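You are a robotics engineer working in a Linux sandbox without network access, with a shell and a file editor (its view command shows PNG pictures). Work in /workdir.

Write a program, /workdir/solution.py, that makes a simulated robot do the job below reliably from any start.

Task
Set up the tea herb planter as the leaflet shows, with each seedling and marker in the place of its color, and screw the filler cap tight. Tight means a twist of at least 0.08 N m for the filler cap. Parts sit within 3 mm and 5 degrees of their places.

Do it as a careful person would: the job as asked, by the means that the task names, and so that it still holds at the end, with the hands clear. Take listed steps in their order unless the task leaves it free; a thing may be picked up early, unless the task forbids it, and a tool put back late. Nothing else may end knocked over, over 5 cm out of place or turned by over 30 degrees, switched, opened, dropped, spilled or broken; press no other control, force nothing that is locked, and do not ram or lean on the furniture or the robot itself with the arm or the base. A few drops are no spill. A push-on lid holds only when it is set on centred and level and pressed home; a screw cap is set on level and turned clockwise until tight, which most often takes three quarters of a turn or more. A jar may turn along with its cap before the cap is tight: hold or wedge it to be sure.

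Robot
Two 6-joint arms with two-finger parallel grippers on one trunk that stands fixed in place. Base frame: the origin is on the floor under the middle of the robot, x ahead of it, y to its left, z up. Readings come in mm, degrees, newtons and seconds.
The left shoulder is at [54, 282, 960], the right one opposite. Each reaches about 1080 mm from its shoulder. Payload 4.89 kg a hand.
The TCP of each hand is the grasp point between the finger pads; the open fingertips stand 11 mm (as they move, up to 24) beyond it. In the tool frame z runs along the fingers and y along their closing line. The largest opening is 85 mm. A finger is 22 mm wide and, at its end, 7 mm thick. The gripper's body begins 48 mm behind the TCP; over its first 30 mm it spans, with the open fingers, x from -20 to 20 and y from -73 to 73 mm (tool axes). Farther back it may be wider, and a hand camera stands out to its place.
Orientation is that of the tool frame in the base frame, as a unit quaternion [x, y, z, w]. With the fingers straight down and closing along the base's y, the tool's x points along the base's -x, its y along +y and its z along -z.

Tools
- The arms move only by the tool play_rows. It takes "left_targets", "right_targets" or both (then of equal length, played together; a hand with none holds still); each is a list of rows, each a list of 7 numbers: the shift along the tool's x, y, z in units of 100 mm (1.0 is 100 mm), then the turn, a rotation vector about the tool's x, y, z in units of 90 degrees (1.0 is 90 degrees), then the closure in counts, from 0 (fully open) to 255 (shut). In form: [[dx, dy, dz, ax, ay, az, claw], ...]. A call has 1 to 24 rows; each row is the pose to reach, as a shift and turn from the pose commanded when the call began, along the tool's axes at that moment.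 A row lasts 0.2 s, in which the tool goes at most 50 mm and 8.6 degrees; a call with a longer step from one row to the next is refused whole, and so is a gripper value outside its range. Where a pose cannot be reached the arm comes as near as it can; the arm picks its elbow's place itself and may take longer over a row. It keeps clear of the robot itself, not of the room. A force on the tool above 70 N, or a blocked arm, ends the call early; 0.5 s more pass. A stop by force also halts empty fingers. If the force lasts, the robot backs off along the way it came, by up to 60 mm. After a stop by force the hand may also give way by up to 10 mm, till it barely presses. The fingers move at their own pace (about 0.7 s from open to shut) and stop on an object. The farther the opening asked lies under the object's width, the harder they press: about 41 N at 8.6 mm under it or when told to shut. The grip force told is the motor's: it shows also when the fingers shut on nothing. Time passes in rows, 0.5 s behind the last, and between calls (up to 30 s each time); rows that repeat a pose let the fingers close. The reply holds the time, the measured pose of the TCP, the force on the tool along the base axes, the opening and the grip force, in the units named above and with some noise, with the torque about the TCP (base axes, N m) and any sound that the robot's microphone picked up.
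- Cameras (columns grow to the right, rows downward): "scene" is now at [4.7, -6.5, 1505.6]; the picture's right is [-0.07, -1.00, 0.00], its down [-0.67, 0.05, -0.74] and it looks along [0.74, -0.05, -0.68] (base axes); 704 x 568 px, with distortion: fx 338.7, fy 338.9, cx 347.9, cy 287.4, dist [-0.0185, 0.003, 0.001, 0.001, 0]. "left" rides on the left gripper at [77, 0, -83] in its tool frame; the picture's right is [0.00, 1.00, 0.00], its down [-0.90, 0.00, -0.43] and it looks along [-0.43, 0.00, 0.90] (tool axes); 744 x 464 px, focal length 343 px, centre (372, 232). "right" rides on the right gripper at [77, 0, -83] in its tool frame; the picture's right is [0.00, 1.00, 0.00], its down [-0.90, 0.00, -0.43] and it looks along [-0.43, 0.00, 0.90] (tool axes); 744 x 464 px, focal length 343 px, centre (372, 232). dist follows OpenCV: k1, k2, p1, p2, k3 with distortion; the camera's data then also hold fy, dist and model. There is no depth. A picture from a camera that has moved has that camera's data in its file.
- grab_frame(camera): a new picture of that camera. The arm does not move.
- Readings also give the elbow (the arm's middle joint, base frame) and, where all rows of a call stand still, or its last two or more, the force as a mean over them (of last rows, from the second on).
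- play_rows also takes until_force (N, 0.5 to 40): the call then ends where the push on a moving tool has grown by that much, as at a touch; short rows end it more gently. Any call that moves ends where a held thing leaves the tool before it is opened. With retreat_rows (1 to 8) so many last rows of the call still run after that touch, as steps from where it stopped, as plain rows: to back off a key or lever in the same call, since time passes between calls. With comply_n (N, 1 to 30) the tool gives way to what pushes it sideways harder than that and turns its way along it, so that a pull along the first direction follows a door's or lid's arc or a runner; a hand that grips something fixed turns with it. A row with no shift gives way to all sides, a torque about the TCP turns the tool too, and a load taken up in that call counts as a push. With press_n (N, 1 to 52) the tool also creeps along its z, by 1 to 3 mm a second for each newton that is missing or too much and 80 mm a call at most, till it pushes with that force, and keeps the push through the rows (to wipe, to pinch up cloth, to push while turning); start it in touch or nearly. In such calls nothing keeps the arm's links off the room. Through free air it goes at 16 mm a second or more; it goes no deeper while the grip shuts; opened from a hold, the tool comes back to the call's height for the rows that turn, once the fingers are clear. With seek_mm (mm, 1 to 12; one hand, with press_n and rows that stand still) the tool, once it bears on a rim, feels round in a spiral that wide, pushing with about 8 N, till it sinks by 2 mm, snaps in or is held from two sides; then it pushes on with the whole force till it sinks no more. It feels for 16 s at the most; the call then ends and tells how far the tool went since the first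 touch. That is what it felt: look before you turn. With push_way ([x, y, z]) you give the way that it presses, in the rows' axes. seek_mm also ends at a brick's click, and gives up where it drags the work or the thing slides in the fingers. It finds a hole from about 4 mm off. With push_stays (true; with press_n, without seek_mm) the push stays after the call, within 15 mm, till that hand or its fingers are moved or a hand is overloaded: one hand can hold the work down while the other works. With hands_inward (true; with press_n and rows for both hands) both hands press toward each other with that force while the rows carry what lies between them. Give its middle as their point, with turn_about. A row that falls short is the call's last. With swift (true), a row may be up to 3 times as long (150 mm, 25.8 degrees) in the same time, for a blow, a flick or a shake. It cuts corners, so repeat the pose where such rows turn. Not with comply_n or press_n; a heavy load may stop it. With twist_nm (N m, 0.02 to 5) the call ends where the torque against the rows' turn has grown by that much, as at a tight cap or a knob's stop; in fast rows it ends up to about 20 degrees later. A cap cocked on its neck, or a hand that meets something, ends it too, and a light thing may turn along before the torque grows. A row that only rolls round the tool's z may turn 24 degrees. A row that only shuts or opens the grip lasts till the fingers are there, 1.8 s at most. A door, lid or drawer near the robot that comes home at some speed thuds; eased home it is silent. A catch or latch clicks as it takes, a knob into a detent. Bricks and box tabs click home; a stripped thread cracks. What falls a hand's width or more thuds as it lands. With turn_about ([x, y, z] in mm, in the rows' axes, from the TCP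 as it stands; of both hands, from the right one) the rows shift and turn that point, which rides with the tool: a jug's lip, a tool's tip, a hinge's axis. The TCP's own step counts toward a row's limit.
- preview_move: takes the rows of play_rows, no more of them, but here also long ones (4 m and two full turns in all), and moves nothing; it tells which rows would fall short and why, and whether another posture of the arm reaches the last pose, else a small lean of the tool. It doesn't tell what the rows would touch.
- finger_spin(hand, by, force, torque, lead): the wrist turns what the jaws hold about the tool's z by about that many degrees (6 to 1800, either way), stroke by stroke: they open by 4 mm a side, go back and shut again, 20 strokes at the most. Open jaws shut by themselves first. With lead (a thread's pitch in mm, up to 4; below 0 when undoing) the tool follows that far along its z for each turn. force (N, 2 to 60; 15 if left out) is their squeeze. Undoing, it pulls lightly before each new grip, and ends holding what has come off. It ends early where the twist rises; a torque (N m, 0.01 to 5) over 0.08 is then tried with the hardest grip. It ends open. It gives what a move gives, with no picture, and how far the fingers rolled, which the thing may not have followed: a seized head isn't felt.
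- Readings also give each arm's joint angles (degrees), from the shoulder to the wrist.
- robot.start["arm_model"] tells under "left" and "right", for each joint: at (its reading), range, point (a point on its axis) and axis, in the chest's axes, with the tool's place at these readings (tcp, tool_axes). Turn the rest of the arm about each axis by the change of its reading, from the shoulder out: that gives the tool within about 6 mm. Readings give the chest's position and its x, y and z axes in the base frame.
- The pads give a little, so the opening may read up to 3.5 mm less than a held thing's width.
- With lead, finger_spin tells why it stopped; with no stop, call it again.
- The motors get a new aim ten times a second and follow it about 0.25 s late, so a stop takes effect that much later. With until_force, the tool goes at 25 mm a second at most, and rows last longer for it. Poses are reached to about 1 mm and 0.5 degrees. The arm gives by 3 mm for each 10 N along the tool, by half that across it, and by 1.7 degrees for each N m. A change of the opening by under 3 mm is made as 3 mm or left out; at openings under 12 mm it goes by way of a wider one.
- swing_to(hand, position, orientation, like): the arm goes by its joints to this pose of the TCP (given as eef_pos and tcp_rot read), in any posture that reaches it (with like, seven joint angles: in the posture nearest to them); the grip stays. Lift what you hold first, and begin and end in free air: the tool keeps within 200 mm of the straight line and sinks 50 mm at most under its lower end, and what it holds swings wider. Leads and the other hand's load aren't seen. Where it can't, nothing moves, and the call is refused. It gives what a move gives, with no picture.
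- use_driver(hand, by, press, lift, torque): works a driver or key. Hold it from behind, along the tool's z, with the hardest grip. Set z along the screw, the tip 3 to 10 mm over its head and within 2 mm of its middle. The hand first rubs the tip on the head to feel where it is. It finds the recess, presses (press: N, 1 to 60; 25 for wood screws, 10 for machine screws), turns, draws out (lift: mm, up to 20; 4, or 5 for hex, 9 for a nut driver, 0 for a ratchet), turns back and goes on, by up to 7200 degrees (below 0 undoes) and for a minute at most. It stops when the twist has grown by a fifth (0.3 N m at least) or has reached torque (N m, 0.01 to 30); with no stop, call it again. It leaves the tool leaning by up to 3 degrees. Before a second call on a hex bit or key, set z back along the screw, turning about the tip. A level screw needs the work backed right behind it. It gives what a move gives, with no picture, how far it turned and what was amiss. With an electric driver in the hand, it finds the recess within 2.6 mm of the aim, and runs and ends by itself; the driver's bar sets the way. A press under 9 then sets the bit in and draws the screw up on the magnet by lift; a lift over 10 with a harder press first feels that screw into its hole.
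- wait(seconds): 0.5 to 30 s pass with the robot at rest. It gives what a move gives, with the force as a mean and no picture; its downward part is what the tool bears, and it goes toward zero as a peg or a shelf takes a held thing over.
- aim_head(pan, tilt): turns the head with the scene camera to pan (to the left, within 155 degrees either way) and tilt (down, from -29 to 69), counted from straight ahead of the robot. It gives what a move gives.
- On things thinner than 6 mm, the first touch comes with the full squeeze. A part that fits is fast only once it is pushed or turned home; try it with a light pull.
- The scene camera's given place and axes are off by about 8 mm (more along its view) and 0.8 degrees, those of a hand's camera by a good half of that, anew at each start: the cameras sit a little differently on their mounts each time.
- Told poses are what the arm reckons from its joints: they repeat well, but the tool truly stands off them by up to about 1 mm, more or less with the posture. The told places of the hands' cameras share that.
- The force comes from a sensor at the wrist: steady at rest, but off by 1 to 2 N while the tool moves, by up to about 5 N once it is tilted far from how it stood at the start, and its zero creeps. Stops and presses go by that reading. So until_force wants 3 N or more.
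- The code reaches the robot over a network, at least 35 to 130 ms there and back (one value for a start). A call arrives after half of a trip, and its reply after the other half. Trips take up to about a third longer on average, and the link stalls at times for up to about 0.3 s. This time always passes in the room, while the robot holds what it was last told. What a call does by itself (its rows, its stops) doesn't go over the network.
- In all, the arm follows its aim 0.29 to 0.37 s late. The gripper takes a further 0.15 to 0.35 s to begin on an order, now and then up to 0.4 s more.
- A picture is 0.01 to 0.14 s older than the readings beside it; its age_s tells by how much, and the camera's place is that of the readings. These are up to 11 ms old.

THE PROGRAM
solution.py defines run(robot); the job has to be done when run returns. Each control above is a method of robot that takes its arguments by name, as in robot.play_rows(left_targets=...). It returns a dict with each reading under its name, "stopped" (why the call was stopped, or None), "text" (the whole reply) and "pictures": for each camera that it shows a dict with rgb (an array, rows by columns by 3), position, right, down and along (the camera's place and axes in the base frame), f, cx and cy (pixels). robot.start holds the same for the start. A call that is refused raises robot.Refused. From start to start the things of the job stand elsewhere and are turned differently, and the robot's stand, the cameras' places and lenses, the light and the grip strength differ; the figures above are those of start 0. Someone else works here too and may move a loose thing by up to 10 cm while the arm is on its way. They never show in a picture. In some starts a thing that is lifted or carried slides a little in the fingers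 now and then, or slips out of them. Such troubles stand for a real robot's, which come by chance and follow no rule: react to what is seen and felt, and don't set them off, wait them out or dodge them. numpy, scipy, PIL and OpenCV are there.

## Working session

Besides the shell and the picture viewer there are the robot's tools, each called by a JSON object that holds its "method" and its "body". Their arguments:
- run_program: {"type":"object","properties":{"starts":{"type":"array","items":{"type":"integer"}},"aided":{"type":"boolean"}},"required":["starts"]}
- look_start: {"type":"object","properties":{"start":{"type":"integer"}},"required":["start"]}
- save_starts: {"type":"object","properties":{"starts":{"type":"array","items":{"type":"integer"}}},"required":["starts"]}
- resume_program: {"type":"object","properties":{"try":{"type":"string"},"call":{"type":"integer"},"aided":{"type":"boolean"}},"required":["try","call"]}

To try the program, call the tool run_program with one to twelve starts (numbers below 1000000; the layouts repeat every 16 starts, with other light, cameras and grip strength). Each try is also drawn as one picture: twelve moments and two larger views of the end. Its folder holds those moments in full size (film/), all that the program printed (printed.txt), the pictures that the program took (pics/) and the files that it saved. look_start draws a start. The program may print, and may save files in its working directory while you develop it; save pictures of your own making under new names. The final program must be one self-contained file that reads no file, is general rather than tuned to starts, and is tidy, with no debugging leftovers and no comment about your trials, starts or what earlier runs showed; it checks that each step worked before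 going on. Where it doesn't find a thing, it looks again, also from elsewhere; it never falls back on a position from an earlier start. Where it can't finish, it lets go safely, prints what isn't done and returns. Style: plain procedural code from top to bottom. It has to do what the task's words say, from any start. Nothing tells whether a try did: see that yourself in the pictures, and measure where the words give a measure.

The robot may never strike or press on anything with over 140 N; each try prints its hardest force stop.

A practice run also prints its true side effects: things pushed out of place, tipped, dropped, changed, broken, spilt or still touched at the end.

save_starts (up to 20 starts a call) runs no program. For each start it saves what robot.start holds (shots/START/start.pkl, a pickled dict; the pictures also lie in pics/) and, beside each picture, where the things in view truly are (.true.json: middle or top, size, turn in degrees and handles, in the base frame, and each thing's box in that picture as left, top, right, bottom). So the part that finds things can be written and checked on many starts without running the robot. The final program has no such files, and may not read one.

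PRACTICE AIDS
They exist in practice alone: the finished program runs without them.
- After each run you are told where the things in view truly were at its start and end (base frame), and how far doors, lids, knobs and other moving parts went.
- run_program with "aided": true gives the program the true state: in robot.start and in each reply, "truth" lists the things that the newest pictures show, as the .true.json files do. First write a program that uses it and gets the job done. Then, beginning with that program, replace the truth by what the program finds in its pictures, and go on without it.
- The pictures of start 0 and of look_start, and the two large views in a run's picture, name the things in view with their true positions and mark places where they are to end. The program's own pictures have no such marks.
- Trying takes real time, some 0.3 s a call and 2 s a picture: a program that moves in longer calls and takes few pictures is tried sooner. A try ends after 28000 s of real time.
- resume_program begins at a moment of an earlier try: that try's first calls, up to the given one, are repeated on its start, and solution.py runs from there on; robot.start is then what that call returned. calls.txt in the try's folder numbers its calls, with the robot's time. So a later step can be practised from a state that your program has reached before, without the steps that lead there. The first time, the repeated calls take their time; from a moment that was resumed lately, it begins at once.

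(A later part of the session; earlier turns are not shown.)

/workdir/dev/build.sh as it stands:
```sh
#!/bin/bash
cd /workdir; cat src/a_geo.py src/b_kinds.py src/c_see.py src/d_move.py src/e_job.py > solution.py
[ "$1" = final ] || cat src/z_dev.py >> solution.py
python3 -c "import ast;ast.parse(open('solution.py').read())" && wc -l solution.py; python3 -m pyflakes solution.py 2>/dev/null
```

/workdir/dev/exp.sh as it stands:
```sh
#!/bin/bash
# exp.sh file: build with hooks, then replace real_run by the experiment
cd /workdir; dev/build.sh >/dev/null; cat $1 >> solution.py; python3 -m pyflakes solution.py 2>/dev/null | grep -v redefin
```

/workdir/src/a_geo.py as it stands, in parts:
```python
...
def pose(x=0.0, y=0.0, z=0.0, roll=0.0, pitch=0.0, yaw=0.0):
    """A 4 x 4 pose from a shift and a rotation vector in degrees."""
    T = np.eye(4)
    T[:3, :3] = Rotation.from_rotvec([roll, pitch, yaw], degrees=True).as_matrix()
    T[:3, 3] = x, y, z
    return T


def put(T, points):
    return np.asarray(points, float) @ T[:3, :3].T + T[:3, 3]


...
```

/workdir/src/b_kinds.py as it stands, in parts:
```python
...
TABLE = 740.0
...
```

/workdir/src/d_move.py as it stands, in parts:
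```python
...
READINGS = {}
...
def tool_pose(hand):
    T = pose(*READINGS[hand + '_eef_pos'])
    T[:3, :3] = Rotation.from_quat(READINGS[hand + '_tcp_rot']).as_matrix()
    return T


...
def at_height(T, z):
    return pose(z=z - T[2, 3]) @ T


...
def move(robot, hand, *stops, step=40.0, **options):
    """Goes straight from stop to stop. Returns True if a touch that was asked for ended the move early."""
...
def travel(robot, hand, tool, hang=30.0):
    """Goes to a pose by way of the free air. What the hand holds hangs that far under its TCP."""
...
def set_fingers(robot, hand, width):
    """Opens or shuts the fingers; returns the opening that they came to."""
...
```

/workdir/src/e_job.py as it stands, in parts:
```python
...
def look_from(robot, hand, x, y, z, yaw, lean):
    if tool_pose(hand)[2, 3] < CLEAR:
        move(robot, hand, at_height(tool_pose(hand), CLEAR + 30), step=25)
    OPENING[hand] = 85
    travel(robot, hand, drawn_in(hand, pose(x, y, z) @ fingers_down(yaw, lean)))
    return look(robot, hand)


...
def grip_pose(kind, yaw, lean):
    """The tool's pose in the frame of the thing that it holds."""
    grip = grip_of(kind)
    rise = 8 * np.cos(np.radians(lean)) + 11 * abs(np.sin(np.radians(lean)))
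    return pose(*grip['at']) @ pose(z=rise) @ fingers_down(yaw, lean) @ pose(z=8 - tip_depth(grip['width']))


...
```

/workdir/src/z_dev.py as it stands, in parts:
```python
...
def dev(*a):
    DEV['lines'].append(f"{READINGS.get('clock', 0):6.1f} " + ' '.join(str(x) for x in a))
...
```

```bash
cd /workdir
for s in 1 3 5 6 7 8 9; do echo "$s: $(grep INHAND runs/020_start$s/trace.txt | sed -E 's/.*INHAND ([a-z]+ )?(strainer|cap|pot|seedling|dome|marker|gauge) (.*) \[(.*)\] (.*)/\2 \3[\4]\5/; s/\.//g; s/ +/ /g' | awk '{k=$1; $1=""; print substr(k,1,2) $0}' | sed -E 's/(filler|net|seedling|marker|water) ?//g' | tr '\n' ';')"; done
for s in 5 7 9; do echo; echo start $s; if [ $s = 5 ]; then grep -A12 "plan_grasp yellow seedling" runs/020_start5/trace.txt; else tail -18 runs/020_start$s/trace.txt; fi | cut -c1-160; done
```

```text
1: st strainer[-1 -0 0]0;ca strainer[ -1 -0 -47]0;po pot[-0 0 1]0;po pot[0 0 1]0;po pot[ 0 -0 0]0;po pot[-0 0 0]0;se mint [-3 0 0]1;se chamomile [-2 -0 -0]1;se lavender [-2 -0 -0]0;se hibiscus [-2 0 0]1;se dome[-0 -0 -1]0;se dome[0 0 0]0;se dome[ 1 -0 -0]0;se dome[ 1 -1 0]0;ma mint [ 0 -2 0]0;
3: st strainer[-1 -0 0]0;ca strainer[ 1 -0 -48]0;po pot[-1 -1 -0]0;po pot[-0 -1 0]0;po pot[-1 -1 0]0;po pot[-1 -1 0]0;se mint [-2 0 -0]0;se chamomile [-1 0 -1]0;se lavender [-2 1 -0]1;se hibiscus [-2 0 1]0;se dome[-1 -0 0]0;se dome[-0 -1 0]0;se dome[-1 -0 0]0;se dome[-1 -2 -0]0;ma mint [-1 1 0]1;ma dome[ 51 -3 -21]0;ma dome[ 50 -3 -20]0;ma dome[ 51 -3 -20]0;ga strainer[ 61 -3 -74]0;
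5: st strainer[-1 1 0]0;ca strainer[ -1 -0 -48]0;po pot[-1 1 0]0;po pot[-1 0 0]0;po pot[-1 0 0]1;po pot[-0 0 -0]0;se mint [-3 1 1]0;se pot[ -0 1 -90]0;se lavender [-2 1 -0]0;se hibiscus [-2 1 -0]0;se dome[-0 1 0]0;se dome[-1 -1 0]0;se dome[-0 -0 0]0;se dome[-1 1 0]0;ma mint [-0 0 0]0;ma dome[ 51 3 -20]0;ma dome[ 52 3 -20]0;ma dome[ 51 4 -20]0;ga strainer[ 61 3 -73]0;
6: st strainer[ 1 -0 0]0;ca strainer[ -0 1 -46]0;po pot[0 0 1]0;po pot[ 0 -0 0]0;po pot[0 1 0]0;po pot[-0 0 0]0;se mint [-2 0 -0]0;se chamomile [-2 0 0]1;se lavender [-2 1 0]1;se hibiscus [-1 0 -0]1;se dome[ 0 -1 -1]0;se dome[ 1 1 -0]0;se dome[ 0 0 -0]0;se dome[-0 1 0]0;ma mint [-0 -0 -0]1;ma dome[ 53 -4 -20]0;ma dome[ 53 -3 -20]0;ma dome[ 53 -5 -20]0;ga strainer[ 61 -4 -73]0;
7: st strainer[-1 -1 0]0;ca strainer[ -0 1 -48]0;po pot[-1 -1 -0]1;po pot[-1 -1 1]0;po pot[-1 -1 -1]0;po pot[-1 -1 0]0;se mint [-2 0 0]0;se chamomile [-2 0 -0]0;se lavender [-2 0 1]0;se hibiscus [-1 -0 0]1;se dome[-0 -1 0]0;se dome[ 0 -0 -0]0;se dome[-1 -1 0]0;se dome[-1 -2 -0]0;ma mint [ 0 -0 -6]1;
8: st strainer[-1 0 -1]0;ca strainer[ 1 1 -48]0;po pot[-1 -0 -0]0;po pot[ 0 -0 0]0;po pot[-0 -1 -0]0;po pot[-0 -0 0]0;se mint [-2 0 0]1;se chamomile [-2 -0 0]1;se lavender [-2 -0 1]0;se hibiscus [-1 0 0]1;se dome[-0 -0 0]0;se dome[-0 -0 1]0;se dome[-0 -0 0]0;se dome[-1 -1 1]0;ma mint [ 0 -1 -1]0;ma dome[ 53 5 -20]0;ma dome[ 52 4 -20]0;ma dome[ 52 3 -19]0;se dome[ 39 71 -51]0;
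9: st strainer[-2 -0 -1]0;ca strainer[ -1 -0 -49]0;po pot[-1 0 0]0;po pot[-1 0 -1]0;po pot[-1 -1 -0]0;po pot[-0 -0 0]0;se mint [-1 0 0]0;se chamomile [-1 1 -1]0;se lavender [-1 -0 1]1;se hibiscus [-1 0 -0]0;se dome[-0 0 -0]0;se dome[-0 -0 -1]0;se dome[-1 -1 1]0;se dome[-1 -1 1]0;ma mint [ 0 1 -0]0;

start 5
 512.3 plan_grasp yellow seedling at [ 840.8 -313.   745.     0.     0.   -37.9] cost 86 [ 7.1 10. ]
 515.8 look 61 right take:yellow seedling w 48.1 gf 0.0
 521.0 play right ['until_force'] z 821.3 of 820.8 F [-1.3, -1.6, -0.1] 
 522.7 set_fingers right 29.7 -> 30.4 gf 0.2
 522.7 take yellow seedling [  11.2    0.1   75.5   65.2 -157.5   -5.7]
 528.9 INHAND yellow seedling net pot [ -0.   1. -90.] 0
 528.9 look 62 right set_down:yellow seedling w 29.9 gf 0.0
 528.9 fit deck share 0.98 moved [-0.2 -0.1  0.1 -0.  -0.  -0. ]
 528.9 locate_deck True [755.7 -63.4 820.1  -0.   -0.    2.3]
 537.9 play right ['until_force'] z 869.1 of 868.8 F [-2.3, -1.6, 0.3] 
 539.6 play right ['until_force'] z 860.8 of 860.8 F [-1.7, -1.0, 0.0] 
 541.1 set_fingers right 40 -> 40.0 gf 0.0
 543.2 look 63 right set_down:yellow seedling w 40.0 gf 0.1

start 7
 760.7 survey grem786,-374 yelm898,-379 purm731,-373 redm843,-377 gaug1196,174 gaug842,-431
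 763.7 set_fingers right 24 -> 24.8 gf 0.1
 763.7 plan_grasp green marker at [ 786.4 -374.5  745.     0.     0.    -2.4] cost 74 [87.6 10. ]
 768.5 look 95 right take:green marker w 24.8 gf 0.0
 775.5 play right ['until_force'] z 803.6 of 803.7 F [0.4, 0.3, 1.9] 
 777.0 set_fingers right 0 -> 5.0 gf 25.0
 777.0 take green marker [   7.4    0.    58.2  121.7 -122.2  -10.8]
 783.8 INHAND green marker mint marker [ 0. -0. -6.] 1
 783.8 look 96 right set_down:green marker w 5.0 gf 25.0
 783.8 fit deck share 1.00 moved [-0.4 -1.   0.  -0.  -0.   0. ]
 783.8 locate_deck True [767.4 -62.8 820.   -0.   -0.    0.9]
 790.4 play right ['until_force'] z 863.1 of 856.6 F [0.0, 0.7, 1.3] stopped in row 13 (right hand): the force on the tool change
 796.8 play right ['until_force'] z 863.0 of 856.4 F [0.0, 1.6, 2.1] stopped in row 13 (right hand): the force on the tool change
 803.3 play right ['until_force'] z 863.0 of 856.8 F [-0.6, 1.0, 1.2] stopped in row 14 (right hand): the force on the tool change
 809.9 play right ['until_force'] z 862.9 of 856.6 F [-0.2, 0.7, 1.9] stopped in row 14 (right hand): the force on the tool change
 816.2 play right ['until_force'] z 863.0 of 856.6 F [0.1, 2.1, 2.2] stopped in row 13 (right hand): the force on the tool change
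 820.9 play right ['until_force'] z 879.7 of 856.2 F [-0.3, 1.2, 1.0] stopped in row 4 (right hand): the force on the tool changed
 827.2 play right ['until_force'] z 863.0 of 857.0 F [-0.3, 1.7, 1.8] stopped in row 13 (right hand): the force on the tool change

start 9
 833.5 play right ['until_force'] z 804.1 of 804.5 F [1.0, 0.5, 1.6] 
 835.2 set_fingers right 0 -> 4.9 gf 41.0
 835.2 take green marker [  14.    -0.1   57.7 -116.4 -116.4   20.2]
 842.1 INHAND green marker mint marker [ 0.  1. -0.] 0
 842.1 look 96 right set_down:green marker w 4.9 gf 40.6
 842.1 fit deck share 0.93 moved [-0.4  0.3  0.3  0.   0.  -0.1]
 842.1 locate_deck True [752.1 -73.3 820.3   0.    0.   -0.2]
 849.5 play right ['until_force'] z 857.6 of 857.3 F [0.5, 0.6, 1.1] 
 851.1 set_fingers right 14 -> 14.1 gf 0.0
 853.2 look 97 right set_down:green marker w 14.1 gf 0.0
 857.9 look 98 right survey w 85.1 gf 0.0
 859.6 look 99 right survey w 85.1 gf 0.0
 859.6 survey yelm909,-378 purm742,-394 redm854,-383 gaug860,-436
 862.6 set_fingers right 24 -> 24.3 gf 0.0
 862.6 plan_grasp yellow marker at [ 909.1 -377.7  745.     0.     0.     5.5] cost 52 [ 95.5 -30. ]
 868.4 look 100 right take:yellow marker w 24.3 gf 0.0
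 868.4 plan_grasp yellow marker at [ 909.1 -377.   745.     0.     0.     5.5] cost 74 [-84.5  10. ]
 868.4 look 101 right take:yellow marker w 24.3 gf 0.0
```

```bash
cd /workdir
cat > dev/x5.py <<'E'

def real_run(robot):
    READINGS.update(robot.start)
    h = 'left'
    look_from(robot, h, 760, 240, 1030, 0, 0)
    def pots(): return [t for t in READINGS['truth'] if t['name'] == 'net pot']
    out = []
    for k in range(16):
        standing = sorted([t for t in pots() if t['tilt'] < 5 and t['foot_top_z'][0] < 742], key=lambda t: t['centre'][0])
        if not standing: break
        T = pose(*standing[k % len(standing)]['centre'][:2], TABLE)
        tool = T @ pose(yaw=45) @ grip_pose('pot', 0, 0)
        set_fingers(robot, h, 52)
        travel(robot, h, pose(z=40) @ tool); move(robot, h, tool, step=10)
        set_fingers(robot, h, 36)
        held = inv(tool_pose(h)) @ T; last = np.zeros(4); gone = False
        for name, goal in (('lift', pose(z=110) @ tool), ('go', pose(120, 60, 110) @ tool), ('wait', None), ('back', pose(z=110) @ tool), ('down', pose(z=22) @ tool)):
            if goal is None: READINGS.update(robot.wait(seconds=2))
            else:
                try: move(robot, h, goal, step=25)
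                except Trouble as e: out.append(str(e)[30:90])
            c = put(tool_pose(h) @ held, [0, 0, 26.5])
            t = min(pots(), key=lambda t: norm(c - t['centre']))
            now = np.r_[t['centre'] - c, t['tilt']]
            if abs(now - last).max() > 2.2:
                out.append(f"#{k} {name} t{READINGS['clock']:.0f} {np.round(now)} w{READINGS[h + '_grip_width']}"); last = now
            if norm(now[:3]) > 30: gone = True; dev(READINGS['text']); break
        if not gone: move(robot, h, tool, step=3, until_force=4)
        set_fingers(robot, h, 52)
        move(robot, h, pose(z=60) @ tool_pose(h), step=20)
    print(k + 1, 'lifts', '; '.join(out))
E
dev/exp.sh dev/x5.py
```

```text
(no output)
```

{"method": "run_program", "body": {"starts": [7,5,10,11,12,13,14,15], "aided": true}}

```text
start 7: the program ran to its end; ended at 360 s after 201 calls; force stops 0; side effects: none; picture: runs/021_start7/film.png
truly, at the start (base frame, mm): planter trough middle [959.0, -74.0, 776.0], turned -86.0 degrees; planter deck middle [766.0, -63.0, 758.0], turned -90.0 degrees; filler strainer middle [937.0, 408.0, 760.0], turned -90.0 degrees; net pot middle [699.0, 199.0, 766.0], turned -88.0 degrees; net pot middle [733.0, 276.0, 766.0], turned -97.0 degrees; net pot middle [780.0, 175.0, 766.0], turned -104.0 degrees; net pot middle [810.0, 273.0, 766.0], turned -90.0 degrees; mint seedling middle [845.0, -314.0, 784.0], turned -92.0 degrees; chamomile seedling middle [733.0, -309.0, 784.0], turned -92.0 degrees; lavender seedling middle [900.0, -316.0, 784.0], turned -92.0 degrees; hibiscus seedling middle [789.0, -311.0, 784.0], turned -92.0 degrees; seedling dome middle [897.0, 157.0, 763.0], turned -76.0 degrees; seedling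 dome middle [888.0, 242.0, 763.0], turned -87.0 degrees; seedling dome middle [1071.0, 189.0, 763.0], turned -94.0 degrees; seedling dome middle [888.0, 325.0, 763.0], turned -111.0 degrees; mint marker middle [786.0, -374.0, 767.0], turned -92.0 degrees
truly, at the end (base frame, mm): planter trough middle [959.0, -74.0, 776.0], turned -86.0 degrees; planter deck middle [766.0, -63.0, 758.0], turned -90.0 degrees; filler strainer middle [937.0, 408.0, 760.0], turned -90.0 degrees; net pot middle [701.0, 167.0, 766.0], turned -81.0 degrees; net pot middle [838.0, 313.0, 762.0], turned -129.0 degrees; net pot middle [801.0, 218.0, 762.0], turned -60.0 degrees; net pot middle [813.0, 270.0, 766.0], turned -93.0 degrees; mint seedling middle [845.0, -314.0, 784.0], turned -92.0 degrees; chamomile seedling middle [733.0, -309.0, 784.0], turned -92.0 degrees; lavender seedling middle [900.0, -316.0, 784.0], turned -92.0 degrees; hibiscus seedling middle [789.0, -311.0, 784.0], turned -92.0 degrees; seedling dome middle [897.0, 157.0, 763.0], turned -76.0 degrees; seedling dome middle [888.0, 242.0, 763.0], turned -87.0 degrees; seedling dome middle [1071.0, 189.0, 763.0], turned -94.0 degrees; seedling dome middle [894.0, 323.0, 763.0], turned -110.0 degrees; mint marker middle [786.0, -374.0, 767.0], turned -92.0 degrees
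16 lifts #0 lift t14 [   1.  -30. -106.    0.] w36.0; #10 go t239 [ -19.  -14. -110.   59.] w36.0
placed 0 cpu 1

start 5: the program ran to its end; ended at 392 s after 210 calls; force stops 0; side effects: none; picture: runs/021_start5/film.png
truly, at the start (base frame, mm): planter trough middle [943.0, -57.0, 776.0], turned -84.0 degrees; planter deck middle [754.0, -63.0, 758.0], turned -88.0 degrees; filler strainer middle [808.0, 384.0, 760.0], turned -102.0 degrees; net pot middle [729.0, 193.0, 766.0], turned -106.0 degrees; net pot middle [733.0, 304.0, 766.0], turned -88.0 degrees; net pot middle [810.0, 183.0, 766.0], turned -84.0 degrees; net pot middle [808.0, 276.0, 766.0], turned -89.0 degrees; mint seedling middle [929.0, -381.0, 784.0], turned -128.0 degrees; chamomile seedling middle [840.0, -312.0, 784.0], turned -128.0 degrees; lavender seedling middle [973.0, -415.0, 784.0], turned -128.0 degrees; hibiscus seedling middle [884.0, -347.0, 784.0], turned -128.0 degrees; seedling dome middle [885.0, 181.0, 763.0], turned -90.0 degrees; seedling dome middle [880.0, 286.0, 763.0], turned -96.0 degrees; seedling dome middle [986.0, 184.0, 763.0], turned -66.0 degrees; seedling dome middle [964.0, 258.0, 763.0], turned -86.0 degrees; mint marker middle [846.0, -396.0, 767.0], turned -128.0 degrees
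truly, at the end (base frame, mm): planter trough middle [943.0, -57.0, 776.0], turned -84.0 degrees; planter deck middle [754.0, -63.0, 758.0], turned -88.0 degrees; filler strainer middle [808.0, 384.0, 760.0], turned -102.0 degrees; net pot middle [728.0, 196.0, 766.0], turned -103.0 degrees; net pot middle [734.0, 305.0, 766.0], turned -87.0 degrees; net pot middle [810.0, 184.0, 766.0], turned -80.0 degrees; net pot middle [808.0, 277.0, 766.0], turned -87.0 degrees; mint seedling middle [929.0, -381.0, 784.0], turned -128.0 degrees; chamomile seedling middle [840.0, -312.0, 784.0], turned -128.0 degrees; lavender seedling middle [973.0, -415.0, 784.0], turned -128.0 degrees; hibiscus seedling middle [884.0, -347.0, 784.0], turned -128.0 degrees; seedling dome middle [885.0, 181.0, 763.0], turned -90.0 degrees; seedling dome middle [880.0, 286.0, 763.0], turned -96.0 degrees; seedling dome middle [986.0, 184.0, 763.0], turned -66.0 degrees; seedling dome middle [964.0, 258.0, 763.0], turned -86.0 degrees; mint marker middle [846.0, -396.0, 767.0], turned -128.0 degrees
16 lifts 
placed 0 cpu 1

start 10: the program ran to its end; ended at 381 s after 199 calls; force stops 0; side effects: none; picture: runs/021_start10/film.png
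truly, at the start (base frame, mm): planter trough middle [955.0, -48.0, 776.0], turned -92.0 degrees; planter deck middle [776.0, -52.0, 758.0], turned -93.0 degrees; filler strainer middle [755.0, 370.0, 760.0], turned -110.0 degrees; net pot middle [717.0, 186.0, 766.0], turned -103.0 degrees; net pot middle [714.0, 298.0, 766.0], turned -84.0 degrees; net pot middle [805.0, 198.0, 766.0], turned -91.0 degrees; net pot middle [810.0, 273.0, 766.0], turned -90.0 degrees; mint seedling middle [831.0, -296.0, 784.0], turned -86.0 degrees; chamomile seedling middle [719.0, -303.0, 784.0], turned -86.0 degrees; lavender seedling middle [887.0, -292.0, 784.0], turned -86.0 degrees; hibiscus seedling middle [775.0, -300.0, 784.0], turned -86.0 degrees; seedling dome middle [882.0, 197.0, 763.0], turned -86.0 degrees; seedling dome middle [885.0, 291.0, 763.0], turned -100.0 degrees; seedling dome middle [951.0, 182.0, 763.0], turned -86.0 degrees; seedling dome middle [1034.0, 243.0, 763.0], turned -110.0 degrees; mint marker middle [779.0, -363.0, 767.0], turned -86.0 degrees
truly, at the end (base frame, mm): planter trough middle [955.0, -48.0, 776.0], turned -92.0 degrees; planter deck middle [776.0, -52.0, 758.0], turned -93.0 degrees; filler strainer middle [755.0, 370.0, 760.0], turned -110.0 degrees; net pot middle [745.0, 199.0, 766.0], turned -100.0 degrees; net pot middle [713.0, 344.0, 766.0], turned -87.0 degrees; net pot middle [805.0, 198.0, 766.0], turned -92.0 degrees; net pot middle [810.0, 274.0, 766.0], turned -90.0 degrees; mint seedling middle [831.0, -296.0, 784.0], turned -86.0 degrees; chamomile seedling middle [719.0, -303.0, 784.0], turned -86.0 degrees; lavender seedling middle [887.0, -292.0, 784.0], turned -86.0 degrees; hibiscus seedling middle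 [775.0, -300.0, 784.0], turned -86.0 degrees; seedling dome middle [882.0, 197.0, 763.0], turned -86.0 degrees; seedling dome middle [885.0, 291.0, 763.0], turned -100.0 degrees; seedling dome middle [951.0, 182.0, 763.0], turned -86.0 degrees; seedling dome middle [1034.0, 243.0, 763.0], turned -110.0 degrees; mint marker middle [779.0, -363.0, 767.0], turned -86.0 degrees
16 lifts #1 back t46 [-0. -1. -4.  1.] w38.9; #4 lift t114 [   0.   46. -110.    0.] w36.0; e it was sent: stopped in row 4 (left hand): the held thing ; #9 go t228 [  18.  -22. -110.    0.] w35.5
placed 0 cpu 1

start 11: the program ran to its end; ended at 388 s after 210 calls; force stops 0; side effects: none; picture: runs/021_start11/film.png
truly, at the start (base frame, mm): planter trough middle [952.0, -57.0, 776.0], turned -98.0 degrees; planter deck middle [775.0, -56.0, 758.0], turned -90.0 degrees; filler strainer middle [814.0, 372.0, 760.0], turned -80.0 degrees; net pot middle [723.0, 182.0, 766.0], turned -106.0 degrees; net pot middle [709.0, 277.0, 766.0], turned -124.0 degrees; net pot middle [810.0, 177.0, 766.0], turned -92.0 degrees; net pot middle [811.0, 273.0, 766.0], turned -94.0 degrees; mint seedling middle [873.0, -347.0, 784.0], turned -63.0 degrees; chamomile seedling middle [774.0, -398.0, 784.0], turned -63.0 degrees; lavender seedling middle [923.0, -321.0, 784.0], turned -63.0 degrees; hibiscus seedling middle [824.0, -373.0, 784.0], turned -63.0 degrees; seedling dome middle [903.0, 181.0, 763.0], turned -98.0 degrees; seedling dome middle [892.0, 306.0, 763.0], turned -64.0 degrees; seedling dome middle [1061.0, 185.0, 763.0], turned -102.0 degrees; seedling dome middle [1006.0, 282.0, 763.0], turned -54.0 degrees; mint marker middle [852.0, -429.0, 767.0],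 turned -63.0 degrees
truly, at the end (base frame, mm): planter trough middle [952.0, -57.0, 776.0], turned -98.0 degrees; planter deck middle [775.0, -56.0, 758.0], turned -90.0 degrees; filler strainer middle [814.0, 372.0, 760.0], turned -80.0 degrees; net pot middle [723.0, 182.0, 766.0], turned -106.0 degrees; net pot middle [710.0, 278.0, 766.0], turned -123.0 degrees; net pot middle [810.0, 179.0, 766.0], turned -93.0 degrees; net pot middle [811.0, 274.0, 766.0], turned -95.0 degrees; mint seedling middle [873.0, -347.0, 784.0], turned -63.0 degrees; chamomile seedling middle [774.0, -398.0, 784.0], turned -63.0 degrees; lavender seedling middle [923.0, -321.0, 784.0], turned -63.0 degrees; hibiscus seedling middle [824.0, -373.0, 784.0], turned -63.0 degrees; seedling dome middle [903.0, 181.0, 763.0], turned -98.0 degrees; seedling dome middle [892.0, 306.0, 763.0], turned -64.0 degrees; seedling dome middle [1061.0, 185.0, 763.0], turned -102.0 degrees; seedling dome middle [1006.0, 282.0, 763.0], turned -54.0 degrees; mint marker middle [852.0, -429.0, 767.0], turned -63.0 degrees
16 lifts 
placed 0 cpu 1

start 12: the program ran to its end; ended at 398 s after 207 calls; force stops 0; side effects: none; picture: runs/021_start12/film.png
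truly, at the start (base frame, mm): planter trough middle [934.0, -64.0, 776.0], turned -95.0 degrees; planter deck middle [761.0, -47.0, 758.0], turned -89.0 degrees; filler strainer middle [785.0, 372.0, 760.0], turned -104.0 degrees; net pot middle [722.0, 177.0, 766.0], turned -92.0 degrees; net pot middle [704.0, 317.0, 766.0], turned -101.0 degrees; net pot middle [803.0, 198.0, 766.0], turned -100.0 degrees; net pot middle [810.0, 273.0, 766.0], turned -90.0 degrees; mint seedling middle [890.0, -325.0, 784.0], turned -71.0 degrees; chamomile seedling middle [784.0, -361.0, 784.0], turned -71.0 degrees; lavender seedling middle [943.0, -307.0, 784.0], turned -71.0 degrees; hibiscus seedling middle [837.0, -343.0, 784.0], turned -71.0 degrees; seedling dome middle [887.0, 198.0, 763.0], turned -87.0 degrees; seedling dome middle [886.0, 287.0, 763.0], turned -86.0 degrees; seedling dome middle [1063.0, 182.0, 763.0], turned -64.0 degrees; seedling dome middle [1010.0, 292.0, 763.0], turned -92.0 degrees; mint marker middle [857.0, -403.0, 767.0], turned -71.0 degrees
truly, at the end (base frame, mm): planter trough middle [934.0, -64.0, 776.0], turned -95.0 degrees; planter deck middle [761.0, -47.0, 758.0], turned -89.0 degrees; filler strainer middle [785.0, 372.0, 760.0], turned -104.0 degrees; net pot middle [723.0, 177.0, 766.0], turned -93.0 degrees; net pot middle [703.0, 316.0, 766.0], turned -101.0 degrees; net pot middle [767.0, 269.0, 762.0], turned 18.0 degrees; net pot middle [809.0, 273.0, 766.0], turned -90.0 degrees; mint seedling middle [890.0, -325.0, 784.0], turned -71.0 degrees; chamomile seedling middle [784.0, -361.0, 784.0], turned -71.0 degrees; lavender seedling middle [943.0, -307.0, 784.0], turned -71.0 degrees; hibiscus seedling middle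 [837.0, -343.0, 784.0], turned -71.0 degrees; seedling dome middle [890.0, 197.0, 763.0], turned -85.0 degrees; seedling dome middle [886.0, 287.0, 763.0], turned -86.0 degrees; seedling dome middle [1063.0, 182.0, 763.0], turned -64.0 degrees; seedling dome middle [1010.0, 292.0, 763.0], turned -92.0 degrees; mint marker middle [857.0, -403.0, 767.0], turned -71.0 degrees
16 lifts #0 back t21 [ 0.  1. -3.  0.] w38.9; #12 go t316 [-0. -1. -3.  0.] w38.4; #14 back t371 [ -39.   48. -113.   72.] w35.6
placed 0 cpu 1

start 13: the program ran to its end; ended at 390 s after 210 calls; force stops 0; side effects: none; picture: runs/021_start13/film.png
truly, at the start (base frame, mm): planter trough middle [961.0, -79.0, 776.0], turned -91.0 degrees; planter deck middle [765.0, -59.0, 758.0], turned -92.0 degrees; filler strainer middle [780.0, 363.0, 760.0], turned -122.0 degrees; net pot middle [734.0, 199.0, 766.0], turned -88.0 degrees; net pot middle [730.0, 288.0, 766.0], turned -80.0 degrees; net pot middle [807.0, 192.0, 766.0], turned -89.0 degrees; net pot middle [810.0, 273.0, 766.0], turned -90.0 degrees; mint seedling middle [856.0, -337.0, 784.0], turned -93.0 degrees; chamomile seedling middle [744.0, -332.0, 784.0], turned -93.0 degrees; lavender seedling middle [912.0, -340.0, 784.0], turned -93.0 degrees; hibiscus seedling middle [800.0, -334.0, 784.0], turned -93.0 degrees; seedling dome middle [900.0, 172.0, 763.0], turned -75.0 degrees; seedling dome middle [884.0, 257.0, 763.0], turned -72.0 degrees; seedling dome middle [1034.0, 160.0, 763.0], turned -65.0 degrees; seedling dome middle [1016.0, 270.0, 763.0], turned -91.0 degrees; mint marker middle [797.0, -397.0, 767.0], turned -93.0 degrees
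truly, at the end (base frame, mm): planter trough middle [961.0, -79.0, 776.0], turned -91.0 degrees; planter deck middle [765.0, -59.0, 758.0], turned -92.0 degrees; filler strainer middle [780.0, 363.0, 760.0], turned -122.0 degrees; net pot middle [735.0, 198.0, 766.0], turned -87.0 degrees; net pot middle [732.0, 290.0, 766.0], turned -79.0 degrees; net pot middle [807.0, 192.0, 766.0], turned -84.0 degrees; net pot middle [812.0, 273.0, 766.0], turned -90.0 degrees; mint seedling middle [856.0, -337.0, 784.0], turned -93.0 degrees; chamomile seedling middle [744.0, -332.0, 784.0], turned -93.0 degrees; lavender seedling middle [912.0, -340.0, 784.0], turned -93.0 degrees; hibiscus seedling middle [800.0, -334.0, 784.0], turned -93.0 degrees; seedling dome middle [900.0, 172.0, 763.0], turned -75.0 degrees; seedling dome middle [884.0, 257.0, 763.0], turned -72.0 degrees; seedling dome middle [1034.0, 160.0, 763.0], turned -65.0 degrees; seedling dome middle [1016.0, 270.0, 763.0], turned -91.0 degrees; mint marker middle [797.0, -397.0, 767.0], turned -93.0 degrees
16 lifts 
placed 0 cpu 1

start 14: the program ran to its end; ended at 391 s after 210 calls; force stops 0; side effects: none; picture: runs/021_start14/film.png
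truly, at the start (base frame, mm): planter trough middle [952.0, -68.0, 776.0], turned -91.0 degrees; planter deck middle [760.0, -42.0, 758.0], turned -92.0 degrees; filler strainer middle [769.0, 366.0, 760.0], turned -103.0 degrees; net pot middle [727.0, 189.0, 766.0], turned -108.0 degrees; net pot middle [730.0, 282.0, 766.0], turned -77.0 degrees; net pot middle [814.0, 185.0, 766.0], turned -92.0 degrees; net pot middle [821.0, 276.0, 766.0], turned -87.0 degrees; mint seedling middle [864.0, -334.0, 784.0], turned -73.0 degrees; chamomile seedling middle [757.0, -367.0, 784.0], turned -73.0 degrees; lavender seedling middle [917.0, -318.0, 784.0], turned -73.0 degrees; hibiscus seedling middle [810.0, -351.0, 784.0], turned -73.0 degrees; seedling dome middle [888.0, 172.0, 763.0], turned -94.0 degrees; seedling dome middle [896.0, 249.0, 763.0], turned -94.0 degrees; seedling dome middle [975.0, 160.0, 763.0], turned -96.0 degrees; seedling dome middle [1036.0, 305.0, 763.0], turned -77.0 degrees; mint marker middle [829.0, -411.0, 767.0], turned -73.0 degrees
truly, at the end (base frame, mm): planter trough middle [952.0, -68.0, 776.0], turned -91.0 degrees; planter deck middle [760.0, -42.0, 758.0], turned -92.0 degrees; filler strainer middle [769.0, 366.0, 760.0], turned -103.0 degrees; net pot middle [728.0, 188.0, 766.0], turned -101.0 degrees; net pot middle [732.0, 283.0, 766.0], turned -79.0 degrees; net pot middle [815.0, 185.0, 766.0], turned -91.0 degrees; net pot middle [820.0, 277.0, 766.0], turned -69.0 degrees; mint seedling middle [864.0, -334.0, 784.0], turned -73.0 degrees; chamomile seedling middle [757.0, -367.0, 784.0], turned -73.0 degrees; lavender seedling middle [917.0, -318.0, 784.0], turned -73.0 degrees; hibiscus seedling middle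 [810.0, -351.0, 784.0], turned -73.0 degrees; seedling dome middle [888.0, 172.0, 763.0], turned -94.0 degrees; seedling dome middle [896.0, 249.0, 763.0], turned -94.0 degrees; seedling dome middle [975.0, 160.0, 763.0], turned -96.0 degrees; seedling dome middle [1036.0, 305.0, 763.0], turned -77.0 degrees; mint marker middle [829.0, -411.0, 767.0], turned -73.0 degrees
16 lifts #7 down t192 [ -1.   0. -24.   0.] w36.0
placed 0 cpu 1

start 15: the program ran to its end; ended at 371 s after 204 calls; force stops 0; side effects: none; picture: runs/021_start15/film.png
truly, at the start (base frame, mm): planter trough middle [926.0, -47.0, 776.0], turned -89.0 degrees; planter deck middle [769.0, -57.0, 758.0], turned -89.0 degrees; filler strainer middle [814.0, 389.0, 760.0], turned -75.0 degrees; net pot middle [705.0, 183.0, 766.0], turned -94.0 degrees; net pot middle [716.0, 324.0, 766.0], turned -104.0 degrees; net pot middle [793.0, 178.0, 766.0], turned -84.0 degrees; net pot middle [799.0, 262.0, 766.0], turned -97.0 degrees; mint seedling middle [865.0, -329.0, 784.0], turned -102.0 degrees; chamomile seedling middle [756.0, -305.0, 784.0], turned -102.0 degrees; lavender seedling middle [920.0, -341.0, 784.0], turned -102.0 degrees; hibiscus seedling middle [811.0, -317.0, 784.0], turned -102.0 degrees; seedling dome middle [905.0, 201.0, 763.0], turned -92.0 degrees; seedling dome middle [888.0, 285.0, 763.0], turned -112.0 degrees; seedling dome middle [1019.0, 181.0, 763.0], turned -74.0 degrees; seedling dome middle [1054.0, 281.0, 763.0], turned -113.0 degrees; mint marker middle [797.0, -379.0, 767.0], turned -102.0 degrees
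truly, at the end (base frame, mm): planter trough middle [926.0, -47.0, 776.0], turned -89.0 degrees; planter deck middle [769.0, -57.0, 758.0], turned -89.0 degrees; filler strainer middle [814.0, 389.0, 760.0], turned -75.0 degrees; net pot middle [706.0, 184.0, 766.0], turned -95.0 degrees; net pot middle [756.0, 383.0, 766.0], turned -104.0 degrees; net pot middle [795.0, 178.0, 766.0], turned -82.0 degrees; net pot middle [800.0, 261.0, 766.0], turned -99.0 degrees; mint seedling middle [865.0, -329.0, 784.0], turned -102.0 degrees; chamomile seedling middle [756.0, -305.0, 784.0], turned -102.0 degrees; lavender seedling middle [920.0, -341.0, 784.0], turned -102.0 degrees; hibiscus seedling middle [811.0, -317.0, 784.0], turned -102.0 degrees; seedling dome middle [905.0, 201.0, 763.0], turned -92.0 degrees; seedling dome middle [888.0, 285.0, 763.0], turned -112.0 degrees; seedling dome middle [1019.0, 181.0, 763.0], turned -74.0 degrees; seedling dome middle [1054.0, 281.0, 763.0], turned -113.0 degrees; mint marker middle [797.0, -379.0, 767.0], turned -102.0 degrees
16 lifts #13 lift t322 [  38.   60. -110.    0.] w36.1
placed 0 cpu 1
```

```bash
cd /workdir
sed -e "s/tool = T @ pose(yaw=45) @ grip_pose('pot', 0, 0)/tool = T @ pose(z=-22, yaw=45) @ grip_pose('pot', 0, 0)/; s/set_fingers(robot, h, 52)/set_fingers(robot, h, 63)/; s/set_fingers(robot, h, 36)/set_fingers(robot, h, 51)/; s/pose(z=40) @ tool/pose(z=60) @ tool/" dev/x5.py > dev/x6.py; dev/exp.sh dev/x6.py; grep -h -A3 "left the tool\|thud" runs/021_start{7,10,12}/trace.txt | cut -c1-330 | grep -i "left the\|thud\|heard\|sound" | head
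```

```text
  59.2 play left ['until_force'] z 816.2 of 806.9 F [0.5, 0.0, -0.5] stopped in row 5 (left hand): the held thing left the tool; 
 239.1 play left [] z 917.7 of 916.9 F [0.1, -0.4, 0.1] stopped in row 7 (left hand): the held thing left the tool; 
stopped in row 7 (left hand): the held thing left the tool; the commanded pose is now the measured one
 228.4 play left [] z 916.3 of 916.9 F [-0.3, 0.1, 0.5] stopped in row 4 (left hand): the held thing left the tool; 
heard: thud
stopped in row 4 (left hand): the held thing left the tool; the commanded pose is now the measured one
 371.0 play left [] z 916.4 of 916.9 F [0.0, 0.0, 0.1] stopped in row 7 (left hand): the held thing left the tool; 
heard: thud
stopped in row 7 (left hand): the held thing left the tool; the commanded pose is now the measured one
```

{"method": "run_program", "body": {"starts": [7,10,12,14], "aided": true}}

```text
start 7: the program ran to its end; ended at 389 s after 211 calls; force stops 0; side effects: none; picture: runs/022_start7/film.png
truly, at the start (base frame, mm): planter trough middle [959.0, -74.0, 776.0], turned -86.0 degrees; planter deck middle [766.0, -63.0, 758.0], turned -90.0 degrees; filler strainer middle [937.0, 408.0, 760.0], turned -90.0 degrees; net pot middle [699.0, 199.0, 766.0], turned -88.0 degrees; net pot middle [733.0, 276.0, 766.0], turned -97.0 degrees; net pot middle [780.0, 175.0, 766.0], turned -104.0 degrees; net pot middle [810.0, 273.0, 766.0], turned -90.0 degrees; mint seedling middle [845.0, -314.0, 784.0], turned -92.0 degrees; chamomile seedling middle [733.0, -309.0, 784.0], turned -92.0 degrees; lavender seedling middle [900.0, -316.0, 784.0], turned -92.0 degrees; hibiscus seedling middle [789.0, -311.0, 784.0], turned -92.0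 degrees; seedling dome middle [897.0, 157.0, 763.0], turned -76.0 degrees; seedling dome middle [888.0, 242.0, 763.0], turned -87.0 degrees; seedling dome middle [1071.0, 189.0, 763.0], turned -94.0 degrees; seedling dome middle [888.0, 325.0, 763.0], turned -111.0 degrees; mint marker middle [786.0, -374.0, 767.0], turned -92.0 degrees
truly, at the end (base frame, mm): planter trough middle [959.0, -74.0, 776.0], turned -86.0 degrees; planter deck middle [766.0, -63.0, 758.0], turned -90.0 degrees; filler strainer middle [937.0, 408.0, 760.0], turned -90.0 degrees; net pot middle [699.0, 196.0, 766.0], turned -90.0 degrees; net pot middle [737.0, 277.0, 766.0], turned -94.0 degrees; net pot middle [783.0, 173.0, 766.0], turned -102.0 degrees; net pot middle [812.0, 273.0, 766.0], turned -90.0 degrees; mint seedling middle [845.0, -314.0, 784.0], turned -92.0 degrees; chamomile seedling middle [733.0, -309.0, 784.0], turned -92.0 degrees; lavender seedling middle [900.0, -316.0, 784.0], turned -92.0 degrees; hibiscus seedling middle [789.0, -311.0, 784.0], turned -92.0 degrees; seedling dome middle [897.0, 157.0, 763.0], turned -76.0 degrees; seedling dome middle [888.0, 242.0, 763.0], turned -87.0 degrees; seedling dome middle [1071.0, 189.0, 763.0], turned -94.0 degrees; seedling dome middle [888.0, 325.0, 763.0], turned -111.0 degrees; mint marker middle [786.0, -374.0, 767.0], turned -92.0 degrees
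16 lifts #8 go t208 [ 0. -2.  0.  0.] w51.5
placed 0 cpu 1

start 10: the program ran to its end; ended at 410 s after 210 calls; force stops 0; side effects: none; picture: runs/022_start10/film.png
truly, at the start (base frame, mm): planter trough middle [955.0, -48.0, 776.0], turned -92.0 degrees; planter deck middle [776.0, -52.0, 758.0], turned -93.0 degrees; filler strainer middle [755.0, 370.0, 760.0], turned -110.0 degrees; net pot middle [717.0, 186.0, 766.0], turned -103.0 degrees; net pot middle [714.0, 298.0, 766.0], turned -84.0 degrees; net pot middle [805.0, 198.0, 766.0], turned -91.0 degrees; net pot middle [810.0, 273.0, 766.0], turned -90.0 degrees; mint seedling middle [831.0, -296.0, 784.0], turned -86.0 degrees; chamomile seedling middle [719.0, -303.0, 784.0], turned -86.0 degrees; lavender seedling middle [887.0, -292.0, 784.0], turned -86.0 degrees; hibiscus seedling middle [775.0, -300.0, 784.0], turned -86.0 degrees; seedling dome middle [882.0, 197.0, 763.0], turned -86.0 degrees; seedling dome middle [885.0, 291.0, 763.0], turned -100.0 degrees; seedling dome middle [951.0, 182.0, 763.0], turned -86.0 degrees; seedling dome middle [1034.0, 243.0, 763.0], turned -110.0 degrees; mint marker middle [779.0, -363.0, 767.0], turned -86.0 degrees
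truly, at the end (base frame, mm): planter trough middle [955.0, -48.0, 776.0], turned -92.0 degrees; planter deck middle [776.0, -52.0, 758.0], turned -93.0 degrees; filler strainer middle [755.0, 370.0, 760.0], turned -110.0 degrees; net pot middle [716.0, 186.0, 766.0], turned -98.0 degrees; net pot middle [714.0, 298.0, 766.0], turned -84.0 degrees; net pot middle [806.0, 196.0, 766.0], turned -90.0 degrees; net pot middle [808.0, 273.0, 766.0], turned -89.0 degrees; mint seedling middle [831.0, -296.0, 784.0], turned -86.0 degrees; chamomile seedling middle [719.0, -303.0, 784.0], turned -86.0 degrees; lavender seedling middle [887.0, -292.0, 784.0], turned -86.0 degrees; hibiscus seedling middle [775.0, -300.0, 784.0], turned -86.0 degrees; seedling dome middle [882.0, 197.0, 763.0], turned -86.0 degrees; seedling dome middle [885.0, 291.0, 763.0], turned -100.0 degrees; seedling dome middle [951.0, 182.0, 763.0], turned -86.0 degrees; seedling dome middle [1034.0, 243.0, 763.0], turned -110.0 degrees; mint marker middle [779.0, -363.0, 767.0], turned -86.0 degrees
16 lifts 
placed 0 cpu 1

start 12: the program ran to its end; ended at 413 s after 211 calls; force stops 0; side effects: none; picture: runs/022_start12/film.png
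truly, at the start (base frame, mm): planter trough middle [934.0, -64.0, 776.0], turned -95.0 degrees; planter deck middle [761.0, -47.0, 758.0], turned -89.0 degrees; filler strainer middle [785.0, 372.0, 760.0], turned -104.0 degrees; net pot middle [722.0, 177.0, 766.0], turned -92.0 degrees; net pot middle [704.0, 317.0, 766.0], turned -101.0 degrees; net pot middle [803.0, 198.0, 766.0], turned -100.0 degrees; net pot middle [810.0, 273.0, 766.0], turned -90.0 degrees; mint seedling middle [890.0, -325.0, 784.0], turned -71.0 degrees; chamomile seedling middle [784.0, -361.0, 784.0], turned -71.0 degrees; lavender seedling middle [943.0, -307.0, 784.0], turned -71.0 degrees; hibiscus seedling middle [837.0, -343.0, 784.0], turned -71.0 degrees; seedling dome middle [887.0, 198.0, 763.0], turned -87.0 degrees; seedling dome middle [886.0, 287.0, 763.0], turned -86.0 degrees; seedling dome middle [1063.0, 182.0, 763.0], turned -64.0 degrees; seedling dome middle [1010.0, 292.0, 763.0], turned -92.0 degrees; mint marker middle [857.0, -403.0, 767.0], turned -71.0 degrees
truly, at the end (base frame, mm): planter trough middle [934.0, -64.0, 776.0], turned -95.0 degrees; planter deck middle [761.0, -47.0, 758.0], turned -89.0 degrees; filler strainer middle [785.0, 372.0, 760.0], turned -104.0 degrees; net pot middle [723.0, 177.0, 766.0], turned -90.0 degrees; net pot middle [705.0, 318.0, 766.0], turned -100.0 degrees; net pot middle [805.0, 198.0, 766.0], turned -97.0 degrees; net pot middle [810.0, 274.0, 766.0], turned -90.0 degrees; mint seedling middle [890.0, -325.0, 784.0], turned -71.0 degrees; chamomile seedling middle [784.0, -361.0, 784.0], turned -71.0 degrees; lavender seedling middle [943.0, -307.0, 784.0], turned -71.0 degrees; hibiscus seedling middle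 [837.0, -343.0, 784.0], turned -71.0 degrees; seedling dome middle [887.0, 198.0, 763.0], turned -87.0 degrees; seedling dome middle [886.0, 287.0, 763.0], turned -86.0 degrees; seedling dome middle [1063.0, 182.0, 763.0], turned -64.0 degrees; seedling dome middle [1010.0, 292.0, 763.0], turned -92.0 degrees; mint marker middle [857.0, -403.0, 767.0], turned -71.0 degrees
16 lifts 
placed 0 cpu 1

start 14: the program ran to its end; ended at 368 s after 199 calls; force stops 0; side effects: none; picture: runs/022_start14/film.png
truly, at the start (base frame, mm): planter trough middle [952.0, -68.0, 776.0], turned -91.0 degrees; planter deck middle [760.0, -42.0, 758.0], turned -92.0 degrees; filler strainer middle [769.0, 366.0, 760.0], turned -103.0 degrees; net pot middle [727.0, 189.0, 766.0], turned -108.0 degrees; net pot middle [730.0, 282.0, 766.0], turned -77.0 degrees; net pot middle [814.0, 185.0, 766.0], turned -92.0 degrees; net pot middle [821.0, 276.0, 766.0], turned -87.0 degrees; mint seedling middle [864.0, -334.0, 784.0], turned -73.0 degrees; chamomile seedling middle [757.0, -367.0, 784.0], turned -73.0 degrees; lavender seedling middle [917.0, -318.0, 784.0], turned -73.0 degrees; hibiscus seedling middle [810.0, -351.0, 784.0], turned -73.0 degrees; seedling dome middle [888.0, 172.0, 763.0], turned -94.0 degrees; seedling dome middle [896.0, 249.0, 763.0], turned -94.0 degrees; seedling dome middle [975.0, 160.0, 763.0], turned -96.0 degrees; seedling dome middle [1036.0, 305.0, 763.0], turned -77.0 degrees; mint marker middle [829.0, -411.0, 767.0], turned -73.0 degrees
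truly, at the end (base frame, mm): planter trough middle [952.0, -68.0, 776.0], turned -91.0 degrees; planter deck middle [760.0, -42.0, 758.0], turned -92.0 degrees; filler strainer middle [769.0, 366.0, 760.0], turned -103.0 degrees; net pot middle [700.0, 187.0, 762.0], turned -112.0 degrees; net pot middle [730.0, 281.0, 766.0], turned -80.0 degrees; net pot middle [816.0, 185.0, 766.0], turned -90.0 degrees; net pot middle [822.0, 275.0, 766.0], turned -89.0 degrees; mint seedling middle [864.0, -334.0, 784.0], turned -73.0 degrees; chamomile seedling middle [757.0, -367.0, 784.0], turned -73.0 degrees; lavender seedling middle [917.0, -318.0, 784.0], turned -73.0 degrees; hibiscus seedling middle [810.0, -351.0, 784.0], turned -73.0 degrees; seedling dome middle [888.0, 172.0, 763.0], turned -94.0 degrees; seedling dome middle [896.0, 249.0, 763.0], turned -94.0 degrees; seedling dome middle [975.0, 160.0, 763.0], turned -96.0 degrees; seedling dome middle [1036.0, 305.0, 763.0], turned -77.0 degrees; mint marker middle [829.0, -411.0, 767.0], turned -73.0 degrees
16 lifts #0 lift t13 [   2.   -5. -114.   72.] w50.8; #2 lift t51 [   0.    0. -111.    0.] w52.8
placed 0 cpu 1
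```

```bash
cd /workdir; for s in 7 10 12 14; do grep -h "set_fingers left 51" runs/022_start$s/trace.txt | awk '{printf "%s:%s ", $6,$8}'; echo; done; grep -h "left the" runs/022_start*/trace.txt | cut -c1-140
python3 - <<'E'
s=open('/workdir/dev/x5.py').read()
s=s.replace("range(16)","range(54)")
s=s.replace("""        tool = T @ pose(yaw=45) @ grip_pose('pot', 0, 0)
        set_fingers(robot, h, 52)
        travel(robot, h, pose(z=40) @ tool); move(robot, h, tool, step=10)
        set_fingers(robot, h, 36)
""","""        v, dz, op, hold = (('A', 0, 52, 36), ('B', 0, 52, 28), ('C', -15, 63, 49))[k % 3]
        tool = T @ pose(z=dz, yaw=45) @ grip_pose('pot', 0, 0)
        set_fingers(robot, h, op)
        move(robot, h, at_height(tool, 880))
        if min(norm(t['centre'][:2] - T[:2, 3]) for t in pots()) > 3: continue
        move(robot, h, tool, step=12)
        set_fingers(robot, h, hold)
""").replace("('wait', None), ","").replace('f"#{k} ','f"#{k}{v} ').replace("set_fingers(robot, h, 52)\n        move(robot, h, pose(z=60) @ tool_pose(h), step=20)","set_fingers(robot, h, op)\n        move(robot, h, at_height(tool_pose(h), 880), step=25)").replace("step=3, until_force=4)","step=5)").replace("pose(z=22) @ tool","pose(z=12) @ tool")
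open('/workdir/dev/x6.py','w').write(s)
E
dev/exp.sh dev/x6.py
```

```text
52.1:1.0 52.5:2.4 52.8:3.4 52.1:1.0 51.5:1.8 52.5:2.2 52.8:3.3 52.1:1.1 51.5:1.9 52.5:2.1 52.8:3.5 51.5:1.3 51.2:1.1 52.5:1.9 52.8:3.5 52.1:1.0 
52.3:2.8 52.8:4.2 52.1:0.9 51.6:1.9 52.3:2.3 52.8:4.0 51.6:1.2 51.6:0.9 52.3:3.4 52.3:3.7 51.6:2.0 51.6:1.0 52.1:3.8 52.3:4.5 51.6:1.3 52.1:0.6 
52.4:3.2 51.5:1.5 52.4:4.2 51.3:1.0 52.4:3.4 51.5:0.8 52.4:4.3 51.3:2.0 52.4:3.3 51.5:1.0 52.0:4.8 51.3:1.8 52.4:3.8 51.5:1.1 52.4:3.2 51.3:1.6 
52.4:3.4 51.6:2.2 52.8:0.1 52.4:3.7 51.6:1.1 52.0:1.1 52.4:3.8 51.6:1.2 52.0:1.0 52.4:3.8 51.6:0.9 52.0:1.5 52.4:4.2 51.6:0.3 52.0:0.7 52.4:3.8 
 268.0 play left [] z 785.1 of 785.0 F [-0.9, -0.2, 0.3] stopped in row 2 (left hand): the held thing left the tool; 
  13.3 play left [] z 895.2 of 894.9 F [-0.4, 0.2, 0.4] stopped in row 6 (left hand): the held thing left the tool; 
stopped in row 6 (left hand): the held thing left the tool; the commanded pose is now the measured one
  47.9 play left [] z 784.0 of 784.5 F [0.5, 0.6, 0.5] stopped in row 2 (left hand): the held thing left the tool; 
  35.2 play left [] z 785.5 of 785.0 F [0.4, -0.2, 0.3] stopped in row 2 (left hand): the held thing left the tool; 
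```

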